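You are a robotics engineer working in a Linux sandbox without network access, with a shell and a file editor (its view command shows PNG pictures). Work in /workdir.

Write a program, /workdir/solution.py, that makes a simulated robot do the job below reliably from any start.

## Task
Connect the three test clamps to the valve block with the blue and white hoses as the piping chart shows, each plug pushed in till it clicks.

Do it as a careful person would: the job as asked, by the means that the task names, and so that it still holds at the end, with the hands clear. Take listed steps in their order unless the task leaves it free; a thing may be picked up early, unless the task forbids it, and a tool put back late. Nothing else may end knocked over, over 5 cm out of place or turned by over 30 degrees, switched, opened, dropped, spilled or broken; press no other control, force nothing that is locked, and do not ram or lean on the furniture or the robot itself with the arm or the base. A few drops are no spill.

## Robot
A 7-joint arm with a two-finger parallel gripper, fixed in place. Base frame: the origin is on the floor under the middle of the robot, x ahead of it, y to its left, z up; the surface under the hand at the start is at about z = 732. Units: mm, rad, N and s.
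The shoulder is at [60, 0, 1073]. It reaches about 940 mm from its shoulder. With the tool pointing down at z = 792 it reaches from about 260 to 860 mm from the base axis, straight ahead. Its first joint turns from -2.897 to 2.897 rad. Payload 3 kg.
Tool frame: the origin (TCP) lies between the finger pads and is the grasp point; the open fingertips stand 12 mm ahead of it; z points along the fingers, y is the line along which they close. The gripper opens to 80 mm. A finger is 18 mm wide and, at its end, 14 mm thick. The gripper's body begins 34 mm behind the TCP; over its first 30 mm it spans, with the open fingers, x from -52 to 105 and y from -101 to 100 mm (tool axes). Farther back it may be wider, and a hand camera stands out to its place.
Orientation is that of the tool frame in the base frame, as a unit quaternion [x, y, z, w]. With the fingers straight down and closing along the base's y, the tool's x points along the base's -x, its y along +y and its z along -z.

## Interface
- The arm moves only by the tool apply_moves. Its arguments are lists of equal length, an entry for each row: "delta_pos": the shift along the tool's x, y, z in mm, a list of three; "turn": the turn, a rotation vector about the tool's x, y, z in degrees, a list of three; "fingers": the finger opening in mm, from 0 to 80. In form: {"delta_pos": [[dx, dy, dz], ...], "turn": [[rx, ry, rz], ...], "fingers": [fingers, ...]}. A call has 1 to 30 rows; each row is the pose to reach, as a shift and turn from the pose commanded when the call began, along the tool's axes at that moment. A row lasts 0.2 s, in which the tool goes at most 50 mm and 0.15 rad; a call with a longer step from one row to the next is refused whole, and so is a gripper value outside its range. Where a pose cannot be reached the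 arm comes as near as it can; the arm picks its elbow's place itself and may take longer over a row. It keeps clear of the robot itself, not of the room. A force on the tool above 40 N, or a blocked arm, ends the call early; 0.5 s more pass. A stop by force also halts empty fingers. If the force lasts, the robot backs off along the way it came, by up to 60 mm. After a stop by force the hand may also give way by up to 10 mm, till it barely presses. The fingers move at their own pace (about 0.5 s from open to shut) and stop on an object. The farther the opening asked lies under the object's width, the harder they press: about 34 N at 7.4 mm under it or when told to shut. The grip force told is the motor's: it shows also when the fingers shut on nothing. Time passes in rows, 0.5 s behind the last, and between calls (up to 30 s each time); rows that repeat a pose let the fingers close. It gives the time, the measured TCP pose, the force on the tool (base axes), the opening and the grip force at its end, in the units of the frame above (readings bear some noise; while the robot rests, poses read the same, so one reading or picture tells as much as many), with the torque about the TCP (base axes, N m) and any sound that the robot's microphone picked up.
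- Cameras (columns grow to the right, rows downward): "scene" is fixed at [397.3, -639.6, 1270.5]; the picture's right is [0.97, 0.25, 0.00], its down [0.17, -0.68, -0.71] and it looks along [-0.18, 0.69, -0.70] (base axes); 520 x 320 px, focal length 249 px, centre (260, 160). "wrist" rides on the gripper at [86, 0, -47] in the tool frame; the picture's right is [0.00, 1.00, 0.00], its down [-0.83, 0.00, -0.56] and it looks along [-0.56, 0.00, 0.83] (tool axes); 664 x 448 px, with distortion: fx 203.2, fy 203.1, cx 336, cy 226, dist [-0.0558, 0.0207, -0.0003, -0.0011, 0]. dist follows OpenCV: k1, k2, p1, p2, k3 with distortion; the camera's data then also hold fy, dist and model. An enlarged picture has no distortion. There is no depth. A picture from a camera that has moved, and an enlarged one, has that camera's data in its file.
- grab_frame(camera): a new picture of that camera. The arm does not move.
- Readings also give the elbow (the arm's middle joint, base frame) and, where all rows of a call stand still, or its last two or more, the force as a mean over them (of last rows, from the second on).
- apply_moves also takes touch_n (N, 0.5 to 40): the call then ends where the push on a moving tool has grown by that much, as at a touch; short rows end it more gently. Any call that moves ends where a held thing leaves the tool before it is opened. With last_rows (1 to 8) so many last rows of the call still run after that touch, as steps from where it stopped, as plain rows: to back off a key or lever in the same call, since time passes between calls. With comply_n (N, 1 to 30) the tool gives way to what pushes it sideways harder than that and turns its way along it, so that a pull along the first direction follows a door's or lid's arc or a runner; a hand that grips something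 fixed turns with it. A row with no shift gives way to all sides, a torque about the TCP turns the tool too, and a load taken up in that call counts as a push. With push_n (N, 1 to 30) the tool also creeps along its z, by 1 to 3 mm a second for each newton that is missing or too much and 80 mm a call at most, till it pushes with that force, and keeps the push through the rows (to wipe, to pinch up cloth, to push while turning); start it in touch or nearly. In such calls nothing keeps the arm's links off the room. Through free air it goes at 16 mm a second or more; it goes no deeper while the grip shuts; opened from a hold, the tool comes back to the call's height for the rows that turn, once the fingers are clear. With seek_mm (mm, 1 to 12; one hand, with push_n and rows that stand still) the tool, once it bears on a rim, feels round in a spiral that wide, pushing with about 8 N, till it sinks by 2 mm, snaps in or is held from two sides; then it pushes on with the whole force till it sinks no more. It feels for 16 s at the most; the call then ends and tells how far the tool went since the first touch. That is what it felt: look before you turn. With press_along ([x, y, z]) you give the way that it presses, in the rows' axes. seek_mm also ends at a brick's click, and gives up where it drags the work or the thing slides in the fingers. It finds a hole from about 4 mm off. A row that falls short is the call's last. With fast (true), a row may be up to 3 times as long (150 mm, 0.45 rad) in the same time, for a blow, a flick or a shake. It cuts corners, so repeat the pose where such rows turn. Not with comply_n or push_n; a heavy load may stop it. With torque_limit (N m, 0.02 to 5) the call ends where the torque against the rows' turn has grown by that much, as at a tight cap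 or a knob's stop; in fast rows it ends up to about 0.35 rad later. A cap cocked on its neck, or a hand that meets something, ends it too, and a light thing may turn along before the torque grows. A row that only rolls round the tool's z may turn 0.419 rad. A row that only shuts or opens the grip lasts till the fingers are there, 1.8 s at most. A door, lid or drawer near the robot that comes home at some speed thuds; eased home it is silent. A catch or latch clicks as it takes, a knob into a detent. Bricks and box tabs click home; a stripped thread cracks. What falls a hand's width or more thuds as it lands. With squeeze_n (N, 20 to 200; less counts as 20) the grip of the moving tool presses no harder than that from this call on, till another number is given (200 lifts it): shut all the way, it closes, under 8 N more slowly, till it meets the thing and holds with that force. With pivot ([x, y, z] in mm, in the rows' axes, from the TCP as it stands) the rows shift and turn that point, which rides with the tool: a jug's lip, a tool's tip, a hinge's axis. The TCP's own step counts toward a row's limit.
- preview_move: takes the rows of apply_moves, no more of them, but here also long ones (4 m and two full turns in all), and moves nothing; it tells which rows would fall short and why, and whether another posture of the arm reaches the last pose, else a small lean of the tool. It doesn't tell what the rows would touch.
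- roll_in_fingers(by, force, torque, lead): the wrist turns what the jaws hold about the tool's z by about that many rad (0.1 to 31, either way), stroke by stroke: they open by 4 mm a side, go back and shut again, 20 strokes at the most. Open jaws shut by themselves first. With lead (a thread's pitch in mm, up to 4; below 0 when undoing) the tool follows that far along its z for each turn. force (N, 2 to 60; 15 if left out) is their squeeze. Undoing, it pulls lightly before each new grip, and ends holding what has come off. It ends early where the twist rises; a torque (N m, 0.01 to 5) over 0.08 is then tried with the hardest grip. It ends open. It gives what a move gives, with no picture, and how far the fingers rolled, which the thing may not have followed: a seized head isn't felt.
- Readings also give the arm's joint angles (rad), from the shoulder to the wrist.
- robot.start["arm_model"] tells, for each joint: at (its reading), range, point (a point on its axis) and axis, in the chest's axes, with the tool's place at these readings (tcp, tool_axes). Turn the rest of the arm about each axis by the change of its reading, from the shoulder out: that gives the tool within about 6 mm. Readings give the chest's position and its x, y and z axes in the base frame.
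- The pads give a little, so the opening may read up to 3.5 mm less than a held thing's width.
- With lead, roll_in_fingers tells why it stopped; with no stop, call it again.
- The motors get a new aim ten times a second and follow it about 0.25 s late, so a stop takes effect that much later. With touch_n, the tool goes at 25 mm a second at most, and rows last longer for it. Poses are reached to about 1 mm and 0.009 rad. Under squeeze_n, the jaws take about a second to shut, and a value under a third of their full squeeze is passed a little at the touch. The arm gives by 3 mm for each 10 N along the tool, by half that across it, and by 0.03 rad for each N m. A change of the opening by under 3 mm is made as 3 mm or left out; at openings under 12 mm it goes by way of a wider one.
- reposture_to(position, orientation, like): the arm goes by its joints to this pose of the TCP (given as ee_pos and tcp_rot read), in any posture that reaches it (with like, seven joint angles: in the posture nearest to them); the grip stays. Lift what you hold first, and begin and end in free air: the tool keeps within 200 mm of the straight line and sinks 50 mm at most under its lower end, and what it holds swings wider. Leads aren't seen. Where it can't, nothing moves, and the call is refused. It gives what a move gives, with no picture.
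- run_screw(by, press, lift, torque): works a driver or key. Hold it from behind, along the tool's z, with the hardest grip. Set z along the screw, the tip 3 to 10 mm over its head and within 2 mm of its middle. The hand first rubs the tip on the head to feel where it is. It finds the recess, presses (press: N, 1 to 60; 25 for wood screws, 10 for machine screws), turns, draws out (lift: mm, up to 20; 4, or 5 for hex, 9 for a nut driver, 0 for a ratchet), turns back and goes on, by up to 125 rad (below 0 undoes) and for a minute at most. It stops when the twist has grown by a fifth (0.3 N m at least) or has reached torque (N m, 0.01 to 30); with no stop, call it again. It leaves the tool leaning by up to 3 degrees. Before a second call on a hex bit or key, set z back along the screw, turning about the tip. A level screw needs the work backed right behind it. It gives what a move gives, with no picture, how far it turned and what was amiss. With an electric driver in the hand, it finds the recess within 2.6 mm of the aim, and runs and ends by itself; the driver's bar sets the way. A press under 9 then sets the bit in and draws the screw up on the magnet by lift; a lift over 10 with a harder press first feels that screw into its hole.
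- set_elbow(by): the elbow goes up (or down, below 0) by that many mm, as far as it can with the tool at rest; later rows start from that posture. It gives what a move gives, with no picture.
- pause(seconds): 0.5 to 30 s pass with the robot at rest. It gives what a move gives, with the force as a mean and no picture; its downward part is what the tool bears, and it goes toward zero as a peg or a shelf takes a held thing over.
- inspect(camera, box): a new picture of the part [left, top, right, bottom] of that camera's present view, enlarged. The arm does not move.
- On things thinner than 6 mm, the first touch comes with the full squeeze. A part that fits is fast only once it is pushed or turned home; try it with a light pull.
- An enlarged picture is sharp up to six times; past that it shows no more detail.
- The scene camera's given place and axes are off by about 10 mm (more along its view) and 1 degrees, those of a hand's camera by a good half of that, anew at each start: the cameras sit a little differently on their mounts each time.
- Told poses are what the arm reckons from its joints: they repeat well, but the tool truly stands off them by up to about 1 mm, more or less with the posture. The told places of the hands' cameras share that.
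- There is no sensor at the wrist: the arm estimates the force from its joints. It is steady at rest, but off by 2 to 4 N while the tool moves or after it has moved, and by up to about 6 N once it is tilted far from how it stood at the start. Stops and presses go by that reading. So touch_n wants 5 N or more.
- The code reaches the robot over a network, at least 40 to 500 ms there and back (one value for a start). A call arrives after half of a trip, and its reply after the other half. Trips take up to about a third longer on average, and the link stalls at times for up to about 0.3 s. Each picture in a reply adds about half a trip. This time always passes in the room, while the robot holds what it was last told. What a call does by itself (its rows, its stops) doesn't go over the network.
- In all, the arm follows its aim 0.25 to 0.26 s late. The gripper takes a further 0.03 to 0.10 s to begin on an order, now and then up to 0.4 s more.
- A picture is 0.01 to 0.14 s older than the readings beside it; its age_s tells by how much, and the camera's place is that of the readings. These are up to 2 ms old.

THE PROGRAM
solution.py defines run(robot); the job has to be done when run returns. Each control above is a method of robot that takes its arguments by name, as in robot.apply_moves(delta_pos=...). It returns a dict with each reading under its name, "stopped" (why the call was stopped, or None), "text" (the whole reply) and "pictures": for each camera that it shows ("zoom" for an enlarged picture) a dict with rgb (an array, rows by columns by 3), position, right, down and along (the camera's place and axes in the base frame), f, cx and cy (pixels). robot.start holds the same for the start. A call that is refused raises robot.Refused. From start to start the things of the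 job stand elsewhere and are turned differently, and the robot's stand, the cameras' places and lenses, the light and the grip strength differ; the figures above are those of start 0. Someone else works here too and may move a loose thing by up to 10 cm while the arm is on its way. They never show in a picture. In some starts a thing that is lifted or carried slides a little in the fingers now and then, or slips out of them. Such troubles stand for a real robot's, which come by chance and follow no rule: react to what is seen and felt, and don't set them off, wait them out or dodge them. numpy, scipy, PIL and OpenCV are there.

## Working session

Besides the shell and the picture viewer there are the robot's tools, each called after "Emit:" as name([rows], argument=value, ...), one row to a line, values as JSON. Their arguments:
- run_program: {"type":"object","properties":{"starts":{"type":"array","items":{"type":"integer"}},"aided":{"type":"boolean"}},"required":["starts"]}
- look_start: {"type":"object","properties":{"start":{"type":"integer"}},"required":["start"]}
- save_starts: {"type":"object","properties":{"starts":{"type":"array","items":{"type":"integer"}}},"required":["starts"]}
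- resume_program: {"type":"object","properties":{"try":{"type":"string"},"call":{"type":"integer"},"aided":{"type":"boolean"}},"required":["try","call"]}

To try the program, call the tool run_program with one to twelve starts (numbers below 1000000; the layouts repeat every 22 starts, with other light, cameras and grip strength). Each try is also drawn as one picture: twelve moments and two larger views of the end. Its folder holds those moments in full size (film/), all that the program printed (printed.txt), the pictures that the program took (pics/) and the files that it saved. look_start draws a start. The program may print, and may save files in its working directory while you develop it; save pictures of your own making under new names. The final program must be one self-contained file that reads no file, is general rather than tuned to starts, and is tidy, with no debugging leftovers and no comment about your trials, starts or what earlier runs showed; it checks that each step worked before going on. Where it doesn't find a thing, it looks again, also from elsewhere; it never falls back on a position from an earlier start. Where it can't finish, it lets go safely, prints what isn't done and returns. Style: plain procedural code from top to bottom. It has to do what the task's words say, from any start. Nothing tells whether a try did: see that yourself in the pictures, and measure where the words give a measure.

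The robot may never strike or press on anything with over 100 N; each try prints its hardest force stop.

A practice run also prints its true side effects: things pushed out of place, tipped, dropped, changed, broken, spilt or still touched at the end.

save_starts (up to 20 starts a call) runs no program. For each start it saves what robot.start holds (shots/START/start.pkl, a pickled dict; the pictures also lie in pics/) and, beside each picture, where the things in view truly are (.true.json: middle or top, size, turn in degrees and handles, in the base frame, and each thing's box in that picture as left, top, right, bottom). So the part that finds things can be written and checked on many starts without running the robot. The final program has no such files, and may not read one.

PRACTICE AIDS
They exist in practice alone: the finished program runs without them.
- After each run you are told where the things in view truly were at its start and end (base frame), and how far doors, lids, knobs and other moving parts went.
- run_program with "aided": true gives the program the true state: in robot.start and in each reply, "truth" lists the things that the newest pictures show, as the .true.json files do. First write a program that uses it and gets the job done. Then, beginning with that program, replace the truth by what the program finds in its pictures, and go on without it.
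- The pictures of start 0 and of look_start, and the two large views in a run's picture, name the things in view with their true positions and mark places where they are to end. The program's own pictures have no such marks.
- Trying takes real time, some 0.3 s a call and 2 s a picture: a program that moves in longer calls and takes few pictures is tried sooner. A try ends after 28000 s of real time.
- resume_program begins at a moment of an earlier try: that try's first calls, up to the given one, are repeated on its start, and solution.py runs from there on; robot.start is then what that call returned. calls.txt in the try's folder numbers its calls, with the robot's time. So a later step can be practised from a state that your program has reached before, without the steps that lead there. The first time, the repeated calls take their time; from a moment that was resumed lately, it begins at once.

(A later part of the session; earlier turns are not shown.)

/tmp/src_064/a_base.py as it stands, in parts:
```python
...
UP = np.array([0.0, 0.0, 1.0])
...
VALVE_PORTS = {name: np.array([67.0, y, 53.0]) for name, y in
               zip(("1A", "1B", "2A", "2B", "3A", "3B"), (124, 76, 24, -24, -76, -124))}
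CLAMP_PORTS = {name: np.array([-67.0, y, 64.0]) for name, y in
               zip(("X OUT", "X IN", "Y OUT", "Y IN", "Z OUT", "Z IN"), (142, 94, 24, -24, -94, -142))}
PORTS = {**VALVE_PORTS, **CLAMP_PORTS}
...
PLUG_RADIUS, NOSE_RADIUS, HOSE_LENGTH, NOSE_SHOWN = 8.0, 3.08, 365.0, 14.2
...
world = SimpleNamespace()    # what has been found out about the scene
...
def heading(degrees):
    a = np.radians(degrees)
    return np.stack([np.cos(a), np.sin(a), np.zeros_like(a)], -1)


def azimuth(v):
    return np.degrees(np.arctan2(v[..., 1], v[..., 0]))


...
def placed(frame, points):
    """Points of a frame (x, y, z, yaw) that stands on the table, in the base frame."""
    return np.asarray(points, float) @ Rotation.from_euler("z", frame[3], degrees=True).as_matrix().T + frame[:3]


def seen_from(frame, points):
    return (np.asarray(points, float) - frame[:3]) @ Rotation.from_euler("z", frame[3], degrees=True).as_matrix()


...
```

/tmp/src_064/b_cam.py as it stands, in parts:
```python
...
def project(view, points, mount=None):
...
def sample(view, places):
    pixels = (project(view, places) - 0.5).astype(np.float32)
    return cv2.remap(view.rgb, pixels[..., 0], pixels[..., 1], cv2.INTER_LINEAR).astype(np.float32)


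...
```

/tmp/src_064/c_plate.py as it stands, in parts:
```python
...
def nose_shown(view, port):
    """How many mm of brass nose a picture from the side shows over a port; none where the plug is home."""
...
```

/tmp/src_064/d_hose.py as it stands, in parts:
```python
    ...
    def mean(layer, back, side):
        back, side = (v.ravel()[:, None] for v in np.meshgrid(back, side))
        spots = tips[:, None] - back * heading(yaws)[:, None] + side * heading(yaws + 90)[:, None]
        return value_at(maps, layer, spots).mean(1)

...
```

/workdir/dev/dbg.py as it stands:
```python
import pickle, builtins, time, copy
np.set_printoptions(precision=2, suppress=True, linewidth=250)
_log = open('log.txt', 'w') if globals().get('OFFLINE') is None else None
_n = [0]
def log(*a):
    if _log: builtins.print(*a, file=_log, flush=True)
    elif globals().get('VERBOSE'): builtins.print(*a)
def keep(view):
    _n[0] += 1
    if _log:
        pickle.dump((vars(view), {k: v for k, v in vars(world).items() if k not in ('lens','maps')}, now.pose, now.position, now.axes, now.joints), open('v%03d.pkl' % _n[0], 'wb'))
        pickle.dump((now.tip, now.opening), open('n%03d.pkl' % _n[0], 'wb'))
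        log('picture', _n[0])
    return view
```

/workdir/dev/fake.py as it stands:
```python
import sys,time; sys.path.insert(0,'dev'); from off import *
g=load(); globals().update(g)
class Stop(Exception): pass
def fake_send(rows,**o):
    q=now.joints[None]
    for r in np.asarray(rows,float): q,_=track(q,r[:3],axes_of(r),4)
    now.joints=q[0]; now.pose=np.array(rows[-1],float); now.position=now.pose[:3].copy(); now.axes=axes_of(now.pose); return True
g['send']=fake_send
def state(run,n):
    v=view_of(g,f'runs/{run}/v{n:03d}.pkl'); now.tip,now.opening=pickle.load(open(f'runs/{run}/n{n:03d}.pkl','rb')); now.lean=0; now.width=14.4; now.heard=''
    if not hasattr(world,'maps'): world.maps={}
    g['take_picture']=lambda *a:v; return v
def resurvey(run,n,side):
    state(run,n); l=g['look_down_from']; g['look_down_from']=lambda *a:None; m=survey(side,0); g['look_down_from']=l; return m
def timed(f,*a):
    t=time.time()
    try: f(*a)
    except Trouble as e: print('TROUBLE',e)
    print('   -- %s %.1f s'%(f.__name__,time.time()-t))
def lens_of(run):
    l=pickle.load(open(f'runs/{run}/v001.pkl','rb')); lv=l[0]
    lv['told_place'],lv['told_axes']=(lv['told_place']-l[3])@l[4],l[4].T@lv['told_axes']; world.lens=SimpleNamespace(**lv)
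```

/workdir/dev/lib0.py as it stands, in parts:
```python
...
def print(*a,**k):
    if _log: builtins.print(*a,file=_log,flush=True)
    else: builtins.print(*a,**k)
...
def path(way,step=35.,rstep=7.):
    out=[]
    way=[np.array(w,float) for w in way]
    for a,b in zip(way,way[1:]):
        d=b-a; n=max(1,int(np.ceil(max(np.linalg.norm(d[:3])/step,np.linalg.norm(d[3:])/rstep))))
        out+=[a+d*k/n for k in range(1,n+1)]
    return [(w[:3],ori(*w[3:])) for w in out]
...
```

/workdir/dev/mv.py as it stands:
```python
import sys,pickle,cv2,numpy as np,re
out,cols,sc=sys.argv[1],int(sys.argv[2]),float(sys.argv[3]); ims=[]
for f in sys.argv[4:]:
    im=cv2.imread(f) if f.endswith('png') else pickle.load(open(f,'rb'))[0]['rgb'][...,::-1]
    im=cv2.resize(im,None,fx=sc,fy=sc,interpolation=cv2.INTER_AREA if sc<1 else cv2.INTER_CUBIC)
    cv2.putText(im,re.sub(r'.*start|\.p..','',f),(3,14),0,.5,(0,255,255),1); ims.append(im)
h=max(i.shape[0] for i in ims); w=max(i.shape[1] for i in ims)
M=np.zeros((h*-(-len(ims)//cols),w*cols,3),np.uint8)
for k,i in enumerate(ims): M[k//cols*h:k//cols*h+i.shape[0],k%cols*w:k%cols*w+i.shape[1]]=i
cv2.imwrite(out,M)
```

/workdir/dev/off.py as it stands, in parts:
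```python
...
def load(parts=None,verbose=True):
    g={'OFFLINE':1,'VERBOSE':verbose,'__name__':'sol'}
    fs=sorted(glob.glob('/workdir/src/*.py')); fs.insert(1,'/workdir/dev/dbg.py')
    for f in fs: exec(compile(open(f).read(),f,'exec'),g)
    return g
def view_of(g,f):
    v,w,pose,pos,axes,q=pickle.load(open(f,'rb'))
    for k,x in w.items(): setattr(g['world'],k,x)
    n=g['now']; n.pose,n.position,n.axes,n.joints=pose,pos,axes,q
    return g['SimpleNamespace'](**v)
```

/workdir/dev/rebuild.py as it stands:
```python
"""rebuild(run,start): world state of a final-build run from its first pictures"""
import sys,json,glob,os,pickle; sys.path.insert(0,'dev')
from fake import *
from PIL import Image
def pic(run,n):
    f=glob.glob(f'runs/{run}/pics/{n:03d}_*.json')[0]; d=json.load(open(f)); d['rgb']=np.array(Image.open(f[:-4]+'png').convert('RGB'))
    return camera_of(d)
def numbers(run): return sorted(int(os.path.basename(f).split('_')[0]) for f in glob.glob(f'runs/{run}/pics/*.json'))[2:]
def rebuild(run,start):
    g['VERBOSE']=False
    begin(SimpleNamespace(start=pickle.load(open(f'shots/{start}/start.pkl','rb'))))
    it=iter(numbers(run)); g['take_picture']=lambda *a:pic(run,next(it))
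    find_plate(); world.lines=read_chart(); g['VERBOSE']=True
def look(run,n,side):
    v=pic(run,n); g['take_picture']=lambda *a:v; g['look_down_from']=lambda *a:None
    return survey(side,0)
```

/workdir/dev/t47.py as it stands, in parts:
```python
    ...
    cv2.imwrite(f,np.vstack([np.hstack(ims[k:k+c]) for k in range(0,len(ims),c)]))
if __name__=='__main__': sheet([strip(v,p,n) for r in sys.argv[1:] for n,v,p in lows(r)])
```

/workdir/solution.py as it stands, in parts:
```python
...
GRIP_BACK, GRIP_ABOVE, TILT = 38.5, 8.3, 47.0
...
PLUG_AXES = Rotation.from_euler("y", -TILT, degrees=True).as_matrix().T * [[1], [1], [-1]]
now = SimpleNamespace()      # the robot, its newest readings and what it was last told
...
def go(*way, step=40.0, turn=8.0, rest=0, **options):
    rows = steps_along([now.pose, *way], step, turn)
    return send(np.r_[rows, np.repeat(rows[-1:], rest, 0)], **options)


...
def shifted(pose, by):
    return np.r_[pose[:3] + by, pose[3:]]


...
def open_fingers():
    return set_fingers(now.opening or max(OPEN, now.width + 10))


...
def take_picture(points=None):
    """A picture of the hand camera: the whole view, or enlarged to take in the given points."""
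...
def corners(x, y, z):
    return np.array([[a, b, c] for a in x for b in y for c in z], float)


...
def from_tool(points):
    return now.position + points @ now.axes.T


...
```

```bash
cd /workdir; cat > dev/t64.py <<'E'
"""collects the low side views of all runs"""
import sys; sys.path.insert(0,'dev')
from rebuild import *
import copy
data=[]
def add(run,n,view):
    loc=seen_from(world.plate,view.told_place)
    if abs(loc[2]-165)>12 or abs(abs(loc[1])-340)>15: return
    side=1 if loc[1]>0 else -1
    for row in (VALVE_PORTS,CLAMP_PORTS):
        near=[p for p in row if side*row[p][1]>0]
        px=project(view,placed(world.plate,[row[p] for p in near])).mean(0)
        if 150<px[0]<510 and 0<px[1]<448:
            data.append(dict(run=run,n=n,view=view,plate=world.plate.copy(),mount=world.mount.copy(),red=world.table_redness,warm=world.table_warmth,ports=near,x=loc[0]))
for run in sorted(os.listdir('runs')):
    if run[:3] in ('059','064'):
        rebuild(run,int(run.split('start')[1])); g['VERBOSE']=False
        ns=numbers(run); pos={n:json.load(open(glob.glob(f'runs/{run}/pics/{n:03d}_*.json')[0]))['position'] for n in ns}
        sv=[n for n in ns if abs(seen_from(world.plate,pos[n])[2]-480)<12 and abs(seen_from(world.plate,pos[n])[1])>150]
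        v=pic(run,sv[-1]); redness,warmth=(np.log((v.rgb[...,0]+6.0)/(v.rgb[...,k]+6.0)) for k in (1,2)); t=(warmth>0.2)&(warmth<0.9)
        world.table_redness,world.table_warmth=np.median(redness[t]),np.median(warmth[t])
        for n in ns:
            if abs(pos[n][2]-886)<12: add(run,n,pic(run,n))
    elif run[:3] in ('054','055','056','057','058'):
        fs=sorted(glob.glob(f'runs/{run}/v*.pkl'))[-40:]
        for f in fs:
            v=view_of(g,f)
            if hasattr(world,'table_warmth') and hasattr(world,'plate'): add(run,int(f[-7:-4]),v)
    print(run,len(data),flush=True)
pickle.dump([{**d,'view':vars(d['view'])} for d in data],open('/tmp/low.pkl','wb'))
E
time python3 dev/t64.py 2>&1 | tail -8
```

```text
Traceback (most recent call last):
  File "/workdir/dev/t64.py", line 28, in <module>
    if hasattr(world,'table_warmth') and hasattr(world,'plate'): add(run,int(f[-7:-4]),v)
                                                                 ~~~^^^^^^^^^^^^^^^^^^^^^
  File "/workdir/dev/t64.py", line 14, in add
    data.append(dict(run=run,n=n,view=view,plate=world.plate.copy(),mount=world.mount.copy(),red=world.table_redness,warm=world.table_warmth,ports=near,x=loc[0]))
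                                                                                                 ^^^^^^^^^^^^^^^^^^^
AttributeError: 'types.SimpleNamespace' object has no attribute 'table_redness'
real	0m0.928s
user	0m0.892s
sys	0m0.131s
```

```bash
cd /workdir; python3 - <<'E'
s=open('dev/t64.py').read()
s=s.replace("""        fs=sorted(glob.glob(f'runs/{run}/v*.pkl'))[-40:]
        for f in fs:
            v=view_of(g,f)
            if hasattr(world,'table_warmth') and hasattr(world,'plate'): add(run,int(f[-7:-4]),v)""","""        fs=sorted(glob.glob(f'runs/{run}/v*.pkl'))[-45:]; red=0.07
        for f in fs:
            vars(world).pop('table_redness',None)
            v=view_of(g,f)
            if not (hasattr(world,'table_warmth') and getattr(world,'plate',None) is not None): continue
            loc=seen_from(world.plate,v.told_place)
            if abs(loc[2]-480)<12 and abs(loc[1])>150:
                redness,warmth=(np.log((v.rgb[...,0]+6.0)/(v.rgb[...,k]+6.0)) for k in (1,2)); red=np.median(redness[(warmth>0.2)&(warmth<0.9)])
            if not hasattr(world,'table_redness'): world.table_redness=red
            add(run,int(f[-7:-4]),v)""")
open('dev/t64.py','w').write(s)
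E
time python3 dev/t64.py 2>&1 | tail -60 | tr '\n' ';'
```

```text
049_start885 0;049_start887 0;049_start889 0;049_start891 0;049_start892 0;049_start894 0;049_start895 0;049_start897 0;049_start899 0;050_start885 0;051_start885 0;053_start885 0;054_start885 16;055_start1101 24;055_start1103 24;055_start1105 31;055_start1106 31;055_start1108 37;055_start1110 45;055_start1111 52;055_start1113 60;055_start1116 68;055_start1118 76;055_start1120 83;055_start1133 90;056_start1105 97;057_start1105 104;058_start1320 112;058_start1322 118;058_start1323 126;058_start1324 134;058_start1325 142;058_start1326 149;058_start1327 155;058_start1329 162;058_start1332 168;058_start1333 192;058_start1334 200;058_start1341 208;059_start1541 216;059_start1546 222;059_start1548 228;059_start1550 228;059_start1551 235;059_start1555 243;059_start1556 249;059_start1557 256;059_start1558 262;059_start1559 270;059_start1560 278;Traceback (most recent call last):;  File "/workdir/dev/t64.py", line 17, in <module>;    rebuild(run,int(run.split('start')[1])); g['VERBOSE']=False;    ~~~~~~~^^^^^^^^^^^^^^^^^^^^^^^^^^^^^^^^;  File "/workdir/dev/rebuild.py", line 13, in rebuild;    find_plate(); world.lines=read_chart(); g['VERBOSE']=True;                              ~~~~~~~~~~^^;  File "/workdir/src/g_job.py", line 64, in read_chart;    raise Trouble("the chart could not be read");sol.Trouble: the chart could not be read;
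real	0m54.194s
user	0m42.948s
sys	0m4.360s
```

```bash
cd /workdir; sed -i "s/    if run\[:3\] in ('059','064'):/    if run=='059_start1561': continue\n    if run[:3] in ('059','064'):/" dev/t64.py; time python3 dev/t64.py 2>&1 | tail -3
cat > dev/t65.py <<'E'
import sys; sys.path.insert(0,'dev')
from fake import *
data=pickle.load(open('/tmp/low.pkl','rb')); items=[]
def use(d):
    world.plate,world.mount,world.table_redness,world.table_warmth=d['plate'],d['mount'],d['red'],d['warm']; return SimpleNamespace(**d['view'])
def strip(view,p,txt):
    top=placed(world.plate,PORTS[p]); az=azimuth(view.told_place-top)
    zs=np.arange(10,-8,-0.15); us=np.arange(-9,9,0.15)
    im=sample(view,top+zs[:,None,None]*UP+us[None,:,None]*heading(az+90)+3*heading(az)).astype(np.uint8)[...,::-1].copy()
    im=np.clip(im*(110/max(40,im.mean())),0,255).astype(np.uint8)
    cv2.line(im,(0,67),(8,67),(0,0,255),1)
    for k,t in enumerate(txt): cv2.putText(im,t,(1,10+11*k),0,.35,(0,255,0),1)
    return im
def sheet(ims,f,cols=16):
    ims=ims+[ims[0]*0]*(-len(ims)%cols); cv2.imwrite(f,np.vstack([np.hstack(ims[k:k+cols]) for k in range(0,len(ims),cols)]))
def relaxed(view,port):
    top=placed(world.plate,PORTS[port])
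    around=NOSE_RADIUS*heading(azimuth(view.told_place-top)+np.linspace(-50,50,10))
    rows=sample(view,top+np.arange(-3,12,0.2)[:,None,None]*UP+around).mean(1)
    red,green,blue=np.log(ndimage.uniform_filter1d(rows,3,axis=0)+4).T
    return np.minimum((red-blue-world.table_warmth)/0.25,(red-green-world.table_redness)/0.075).max()
if __name__=='__main__':
    for d in data:
        v=use(d)
        for p in d['ports']:
            r=relaxed(v,p); items.append((r,strip(v,p,[f"{d['run'][-4:]} {d['n']} {p}",f"{r:.1f} {nose_shown(v,p):.1f}"])))
    items.sort(key=lambda e:-e[0]); print(len(items)); sheet([e[1] for e in items[:128]],'/tmp/sheet.png')
E
python3 dev/t65.py
```

```text
064_start1773 362
064_start1774 370
064_start1781 378
1134
real	1m32.858s
user	1m21.471s
sys	0m7.115s
```

View /tmp/sheet.png

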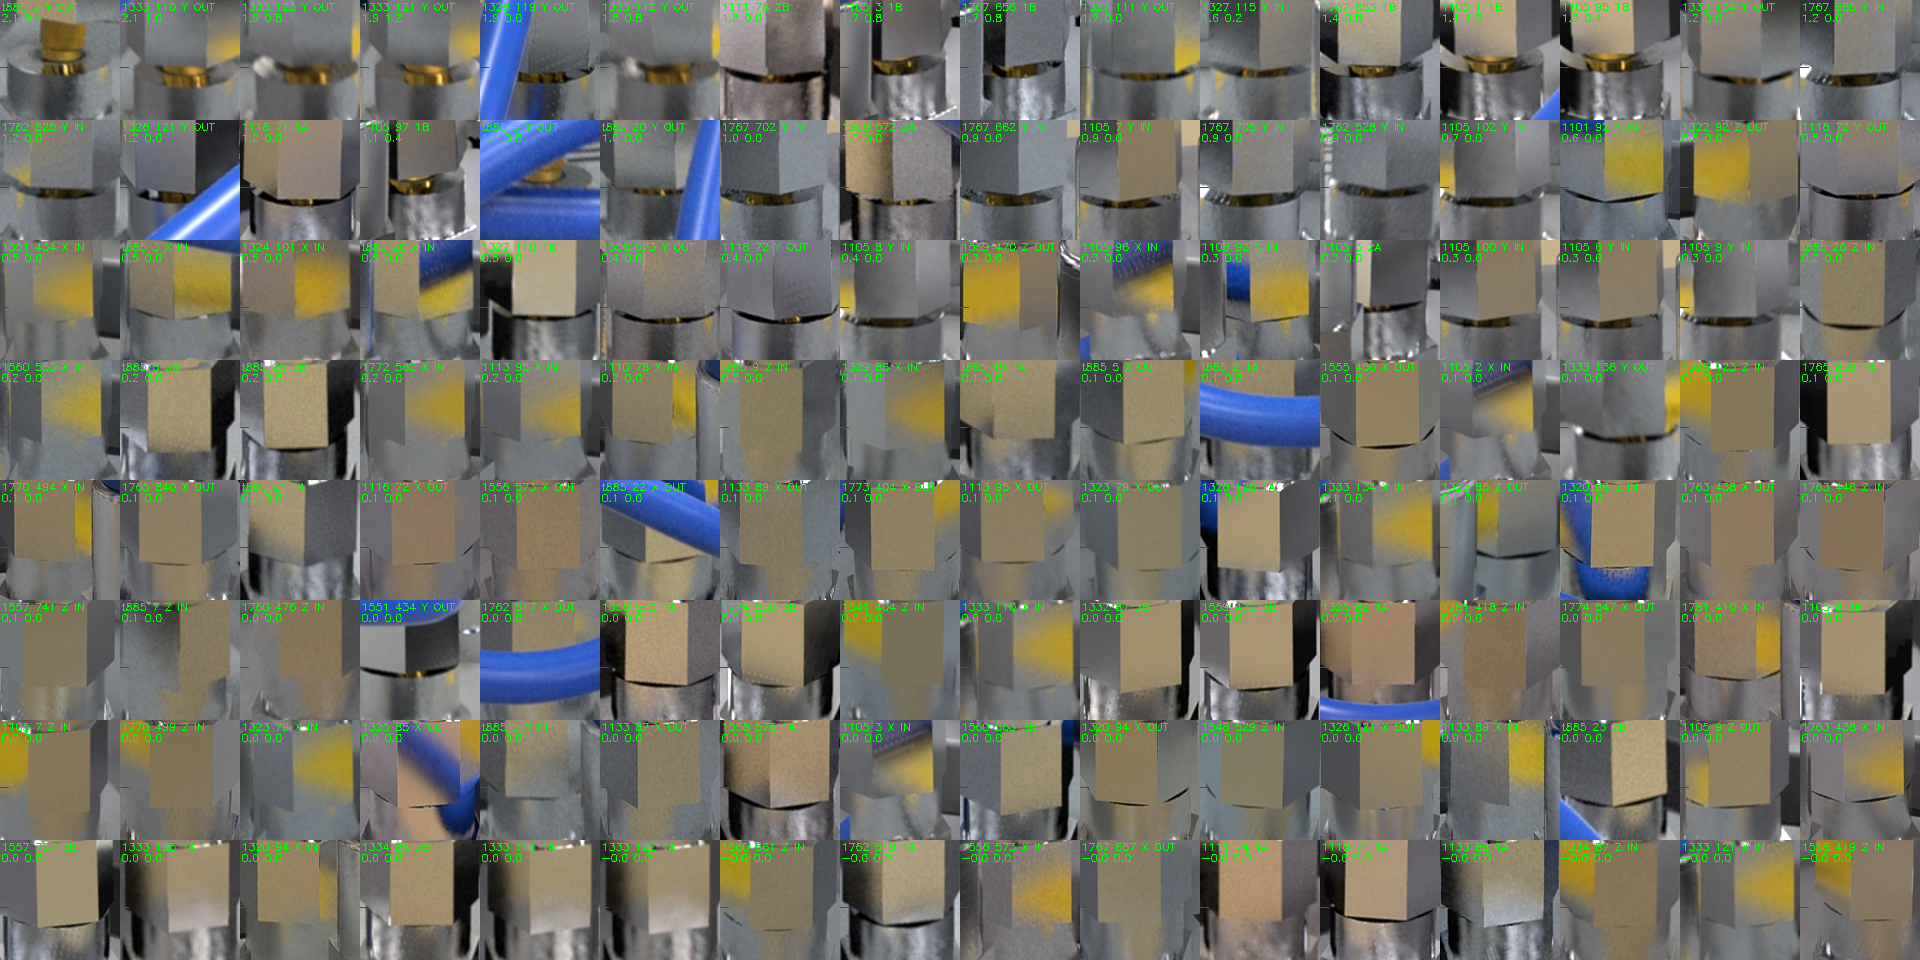

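```bash
cd /workdir; cat mk.sh mkfinal.sh; ./mk.sh; cat >> solution.py <<'E'


def back_off(length):
    go(np.r_[now.position, now.pose[3:]], rest=3)
    z0, f0 = now.position[2], now.force.copy()
    log("EXP zero", z0, f0)
    for target in (1.2, 2.2, 3.2, 4.5, 6.0, 8.0, 10.0, 13.0):
        for _ in range(30):
            now.heard = ""
            go(shifted(now.pose, 1.0 * UP), rest=2)
            log("EXP up", target, "z %.2f" % (now.position[2] - z0), "F", (now.force - f0).round(1), now.heard)
            if now.position[2] - z0 >= target:
                break
        go(np.r_[now.position, now.pose[3:]], rest=3)
        go(np.r_[now.position, now.pose[3:]], rest=3)
        log("EXP slack", target, "z %.2f" % (now.position[2] - z0), "F", (now.force - f0).round(1), now.heard)
        take_picture(from_tool(np.array([GRIP_BACK - 13, 0, now.seat]) @ PLUG_AXES + corners((-15, 15), (-15, 15), (-15, 15))))
        for _ in range(30):
            now.heard = ""
            go(shifted(now.pose, -1.0 * UP), rest=2)
            log("EXP down", target, "z %.2f" % (now.position[2] - z0), "F", (now.force - f0).round(1), now.heard)
            if now.force[2] - f0[2] > 24 or (now.position[2] < z0 - 0.8 and now.force[2] - f0[2] > 14):
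                break
        go(np.r_[now.position, now.pose[3:]], rest=3)
        go(np.r_[now.position, now.pose[3:]], rest=3)
        log("EXP home", target, "z %.2f" % (now.position[2] - z0), "F", (now.force - f0).round(1), now.heard)
    open_fingers()
    raise SystemError


_run = run
def run(robot):
    try:
        _run(robot)
    except SystemError:
        pass
E
tail -5 dev/dbg.py
```

```text
#!/bin/bash
# dev build
cd /workdir; cat src/a_base.py dev/dbg.py $(ls src/*.py | tail -n +2) "$@" > solution.py; python3 -m py_compile solution.py
#!/bin/bash
cd /workdir; cat src/*.py | grep -v '#DBG$' > solution.py; python3 -m py_compile solution.py
    if _log:
        pickle.dump((vars(view), {k: v for k, v in vars(world).items() if k not in ('lens','maps')}, now.pose, now.position, now.axes, now.joints), open('v%03d.pkl' % _n[0], 'wb'))
        pickle.dump((now.tip, now.opening), open('n%03d.pkl' % _n[0], 'wb'))
        log('picture', _n[0])
    return view
```

Emit:
run_program(starts=[1773])

```text
start 1773: the program ran to its end; ended at 369 s after 298 calls; force stops 0; side effects: none; picture: runs/067_start1773/film.png
truly, at the start (base frame, mm): blue test hose middle [97.0, 640.0, 726.0]; blue hose plug middle [194.0, 687.0, 728.0], turned -165.0 degrees; blue hose plug middle [215.0, 652.0, 728.0], turned -162.0 degrees; blue test hose middle [-38.0, 737.0, 724.0]; blue hose plug middle [43.0, 816.0, 728.0], turned -146.0 degrees; blue hose plug middle [66.0, 782.0, 728.0], turned -146.0 degrees; blue test hose middle [488.0, 165.0, 724.0]; blue hose plug middle [558.0, 255.0, 728.0], turned -138.0 degrees; blue hose plug middle [586.0, 223.0, 728.0], turned -138.0 degrees; white test hose middle [75.0, 700.0, 726.0]; white hose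 plug middle [154.0, 783.0, 728.0], turned -143.0 degrees; white hose plug middle [176.0, 748.0, 728.0], turned 131.0 degrees; white test hose middle [421.0, 226.0, 724.0]; white hose plug middle [486.0, 319.0, 728.0], turned -136.0 degrees; white hose plug middle [515.0, 289.0, 728.0], turned -136.0 degrees; white test hose middle [618.0, 155.0, 724.0]
truly, at the end (base frame, mm): blue test hose middle [97.0, 640.0, 726.0]; blue hose plug middle [194.0, 687.0, 728.0], turned -165.0 degrees; blue hose plug middle [215.0, 652.0, 728.0], turned -162.0 degrees; blue test hose middle [146.0, 635.0, 798.0]; blue hose plug middle [123.0, 786.0, 730.0], turned 98.0 degrees; blue hose plug middle [246.0, 563.0, 783.0], turned -68.0 degrees; blue test hose middle [488.0, 165.0, 724.0]; blue hose plug middle [558.0, 255.0, 728.0], turned -138.0 degrees; blue hose plug middle [586.0, 223.0, 728.0], turned -138.0 degrees; white test hose middle [75.0, 700.0, 726.0]; white hose plug middle [154.0, 783.0, 728.0], turned -142.0 degrees; white hose plug middle [176.0, 748.0, 728.0], turned 133.0 degrees; white test hose middle [421.0, 226.0, 724.0]; white hose plug middle [486.0, 319.0, 728.0], turned -136.0 degrees; white hose plug middle [515.0, 289.0, 728.0], turned -136.0 degrees; white test hose middle [618.0, 155.0, 724.0]
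```

```bash
cd /workdir; cp /tmp/solution_064.py solution.py; grep -E "^EXP|^depth" runs/067_start1773/log.txt | awk '{printf "%s\n",$0}' | cut -c1-70 | paste - - | column -t -s$'\t' | head -130
```

```text
bash: column: command not found
```

```bash
cd /workdir; grep -E "^EXP|^depth" runs/067_start1773/log.txt | sed 's/EXP //' | awk '{k=$1" "$2; if(k!=p){printf "\n%s: ",k;p=k}; f=$0; sub(/.*F \[/,"",f); n=split(f,a,/[] ]+/); z=""; c=0; for(i=1;i<=n;i++) if(a[i]!=""){c++; if(c==3) z=a[i]; if(c>3) z=z" "a[i]}; printf "%s/%s  ",$4,z}'
```

```text
depth 4.2: /  
depth 8.8: -3./[-2. -3. 18. rock 0 torque 0.13150024348755673  
depth 10.4: -2./[-2. -2. 21. rock 0 torque 0.08706611961956259  
depth 16.3: 0./[ 0. 3. 11. at rock -4 snap  
zero 797.5: 2.04/[-0.37 2.04 1.37  
up 1.2: 0.00/-2.7  0.00/-6.2  0.00/-10.3  0.60/-13.4  1.70/-13.  
slack 1.2: 1.70/-4.6  
down 1.2: 1.70/-2.1  1.70/0.4  1.70/2.8  1.60/5.2  1.20/6.9  0.70/7.1  -0.20/7.4  -0.20/10.  -0.20/12.4  -0.20/14.9  -0.20/17.2  -0.30/18.8  -0.30/21.2  -0.40/23.8  -0.40/26.1  
home 1.2: -0.20/-4.3  
up 2.2: -0.20/-6.6  -0.10/-8.6  -0.10/-11.4  0.40/-14.  1.70/-14.2  2.30/-14.2  
slack 2.2: 2.30/-6.4  
down 2.2: 2.30/-4.1  2.30/-1.7  2.30/0.7  2.30/3.1  2.30/3.6  2.00/5.4  0.80/5.6  0.00/7.3  0.00/9.4  -0.10/11.9  -0.10/14.4  -0.10/16.9  -0.20/19.4  -0.20/22.  -0.30/24.5  
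home 2.2: 0.00/-7.2  
up 3.2: 0.00/-7.1  0.00/-9.4  0.10/-11.7  1.10/-12.8  1.80/-12.8  2.90/-12.7  7.10/-7.8  
slack 3.2: 7.10/-5.8  
down 3.2: 7.10/-4.9  7.10/-2.5  6.60/-0.3  6.50/1.9  5.70/3.5  5.50/4.6  5.10/6.8  5.10/7.6  4.60/10.1  4.40/11.7  4.00/14.1  3.90/15.  0.00/9.5  0.00/11.6  0.00/14.2  0.00/16.5  -0.10/19.  -0.10/21.6  -0.20/24.1  
home 3.2: 0.00/-3.1  
up 4.5: 0.00/-5.1  0.10/-8.8  0.50/-11.8  1.10/-12.2  2.00/-11.7  3.50/-11.8  7.30/-6.  
slack 4.5: 7.30/-6.1  
down 4.5: 7.30/-6.1  7.30/-2.7  7.10/-0.7  6.40/1.3  6.30/2.5  5.80/4.  5.40/6.6  5.30/7.4  5.00/9.1  4.40/11.2  4.40/11.9  4.10/13.7  3.70/15.8  -0.10/9.8  -0.10/12.2  -0.20/14.3  -0.20/17.5  -0.20/19.6  -0.30/22.7  -0.30/24.5  
home 4.5: -0.20/-2.9  
up 6.0: -0.10/-6.2  -0.10/-10.  0.40/-13.3  1.00/-13.4  1.80/-12.7  3.10/-13.7  7.30/-6.2  
slack 6.0: 7.30/-3.  
down 6.0: 7.20/-0.3  6.50/0.5  6.30/2.1  5.70/4.5  5.30/6.6  5.20/7.7  4.80/9.1  4.40/11.1  4.30/12.  3.90/13.7  -0.20/8.7  -0.30/10.1  -0.30/10.3  -0.30/12.8  -0.30/15.2  -0.40/17.7  -0.40/20.1  -0.50/22.6  -0.70/24.7  
home 6.0: -0.50/-2.6  
up 8.0: -0.50/-5.9  -0.50/-9.9  0.00/-13.  1.00/-12.  1.50/-13.2  3.20/-12.6  7.20/-4.3  7.20/-2.1  7.30/-4.9  8.30/-6.2  
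slack 8.0: 8.30/-3.1  
down 8.0: 8.20/-0.4  7.10/0.2  6.20/0.9  6.00/2.8  5.70/5.  5.70/5.8  5.30/7.4  4.90/10.2  4.90/11.  4.40/13.1  3.70/15.  3.60/15.8  -0.40/7.8  -0.50/10.  -0.50/13.4  -0.50/15.4  -0.60/18.3  -0.70/20.4  -0.70/22.8  -0.90/25.  
home 8.0: -0.80/-2.2  
up 10.0: -0.80/-5.  -0.70/-7.4  -0.60/-10.9  1.60/-12.  1.60/-11.2  2.00/-12.6  7.00/-2.8  7.00/-2.3  7.10/-5.6  10.10/-3.1 pop  
slack 10.0: 10.40/-2.5 pop  
down 10.0: 10.00/-0.7  9.60/1.  9.20/2.1  8.60/3.5  6.30/0.3  5.80/1.4  5.80/2.6  5.50/5.1  4.70/7.6  4.60/8.4  4.30/10.3  3.90/12.8  3.80/13.  3.10/15.1  -0.60/8.1 snap  -0.60/11.1  -0.60/13.7  -0.70/16.1  -0.70/18.1  -0.80/20.4  -1.00/22.7  
home 10.0: -1.00/-1.6  
up 13.0: -0.90/-4.2  -0.90/-7.8  -0.40/-12.2  0.40/-11.6  1.10/-12.9  2.80/-12.2  6.40/-4.3  6.40/-4.7  6.50/-6.1  7.90/-5.6  10.50/-2.3 pop  10.50/-3.1  11.50/-4.1  12.50/-3.6  13.80/-3.3  
slack 13.0: 13.80/-3.3  
down 13.0: 12.40/-4.1  11.50/-3.2  10.70/-2.2  10.20/-0.8  9.90/0.  9.20/1.5  9.00/2.7  8.20/4.5  5.80/0.5  5.30/2.4  4.90/4.9  4.80/5.7  4.40/7.5  4.00/9.7  3.90/10.7  3.50/12.1  3.10/15.  3.00/15.2  -1.00/8.4 snap  -1.00/10.5  -1.00/13.1  -1.00/15.6  
home 13.0: -1.00/-2.1  
```

```bash
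cd /workdir; for f in $(grep -l "could not be gripped" runs/05*/log.txt runs/06*/log.txt); do echo "=== $f"; grep -B9 "could not be gripped" $f | cut -c1-260 | sed 's/ q \[[^]]*\]//'; done | head -70; echo; grep -h "^unplug" runs/0[456]*/log.txt | wc -l; grep -h "could not be gripped" runs/0[456]*/log.txt | wc -l
```

```text
=== runs/055_start1101/log.txt
  rate [-36.97 303.36   8.  ] 14 room -12.4 clutter 0.00 0
  rate [-36.97 303.36   8.  ] -28 room -12.6 clutter 0.00 0
  rate [-36.97 303.36   8.  ] 28 room -1.5 clutter 0.00 0
yaws [[180.0, 5.5, 5.8], [195.0, 3.5, 8.0], [210.0, 3.6, 8.5], [165.0, 3.5, 9.0], [230.0, 3.5, 15.0], [245.0, 3.3, 16.5], [300.0, 3.9, 20.5], [315.0, 3.5, 23.2], [285.0, 3.5, 25.7], [330.0, 3.3, 26.9]]
way 78 of 192 cost 34.7 step 0.29 margin 0.41 ends [ 0.58  0.38 -0.39  2.42  1.8   0.72 -2.56]
unplug X IN 245.0
send 24 t 741.2 to [ 512.77   89.98  866.21 -114.66  -43.      0.  ] err [ 0.03  2.12 -3.31] F [-1.95  1.05 -0.16] w 29.2  
send 8 t 745.1 to [ 534.11  136.46  811.36 -114.66  -43.      0.  ] err [-0.21  1.94 -2.26] F [-1.4  1.1  2.1] w 29.2  
send 3 t 751.3 to [ 534.11  136.46  811.36 -114.66  -43.      0.  ] err [-0.41  2.14 -2.56] F [-2.14  0.51  3.4 ] w 19.0  
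TROUBLE the plug in port X IN could not be gripped
=== runs/056_start1105/log.txt
yaws [[315.0, 4.4, 7.1], [345.0, 3.5, 9.0], [330.0, 3.5, 10.0], [300.0, 3.5, 10.4], [240.0, 3.5, 13.7], [255.0, 3.5, 18.2], [225.0, 4.4, 22.2]]
way 0 of 168 cost 25.0 step 0.23 margin 0.52 ends [ 0.34  0.48 -0.16  2.21  0.77  1.1  -2.76]
unplug 1B 315.0
send 28 t 1183.4 to [513.92 133.74 856.27 -44.65 -43.     0.  ] err [ 0.18 -1.54 -2.37] F [ 2.43 -2.06 -1.96] w 29.3  
send 2 t 1184.4 to [513.92 133.74 856.27 -44.65 -43.     0.  ] err [-0.12  0.16  0.13] F [ 1.4 -1.5 -3. ] w 29.3  
send 8 t 1187.6 to [477.53 169.68 801.42 -44.65 -43.     0.  ] err [ 13.17 -10.88  20.18] F [ 4.4 -1.2  1.6] w 29.3 stopped in row 7: the force on the tool changed by as much as was asked; the commanded pose now li
send 3 t 1189.5 to [477.53 169.68 801.42 -44.65 -43.     0.  ] err [ 6.07 -4.88  7.18] F [ 5.  -2.9  4.5] w 29.3 stopped in row 3: the force on the tool changed by as much as was asked; the commanded pose now lies 
TROUBLE the plug in port 1B could not be gripped
=== runs/058_start1333/log.txt
check []
yaws [[220.0, 5.0, 5.5], [180.0, 5.5, 5.8], [195.0, 3.5, 8.0], [235.0, 3.5, 8.8], [165.0, 3.5, 9.0], [250.0, 3.2, 14.5], [325.0, 4.6, 14.7], [310.0, 3.5, 25.0], [295.0, 3.3, 26.0]]
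way 108 of 180 cost 32.8 step 0.24 margin 0.50 ends [ 1.24  0.46 -0.26  2.21  0.68  1.18 -2.84]
unplug Y OUT 325.0
send 29 t 1770.1 to [281.13 408.06 867.94   9.82 -43.     0.  ] err [ 0.47 -0.56 -0.44] F [ 0.21 -2.41 -0.69] w 29.2  
send 2 t 1771.3 to [281.13 408.06 867.94   9.82 -43.     0.  ] err [-0.13 -0.06 -0.54] F [ 0.1 -2.2 -0.4] w 29.2  
send 8 t 1775.1 to [230.73 399.34 813.09   9.82 -43.     0.  ] err [13.77  3.26 15.41] F [ 2.9 -0.9  6. ] w 29.2 stopped in row 8: the force on the tool changed by as much as was asked; the commanded pose now lies 
send 3 t 1776.8 to [230.73 399.34 813.09   9.82 -43.     0.  ] err [12.27  2.56 13.21] F [ 4.9 -1.8  7.6] w 29.5 stopped in row 3: the force on the tool changed by as much as was asked; the commanded pose now lies 
send 2 t 1778.4 to [230.73 399.34 813.09   9.82 -43.     0.  ] err [11.57  2.16 11.91] F [ 4.7 -0.7  7.2] w 29.4 stopped in row 2: the force on the tool changed by as much as was asked; the commanded pose now lies 
TROUBLE the plug in port Y OUT could not be gripped

72
20
```

```bash
cd /workdir; python3 dev/mv.py /tmp/e.png 2 1.0 $(ls runs/064_start1767/pics/*.png | sort -t/ -k4 -n | tail -2) $(ls runs/064_start1762/pics/*.png | sort -t/ -k4 -n | tail -2);  python3 -c "
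import cv2; im=cv2.imread('runs/064_start1762/film.png'); print(im.shape)"
```

```text
(1000, 1280, 3)
```

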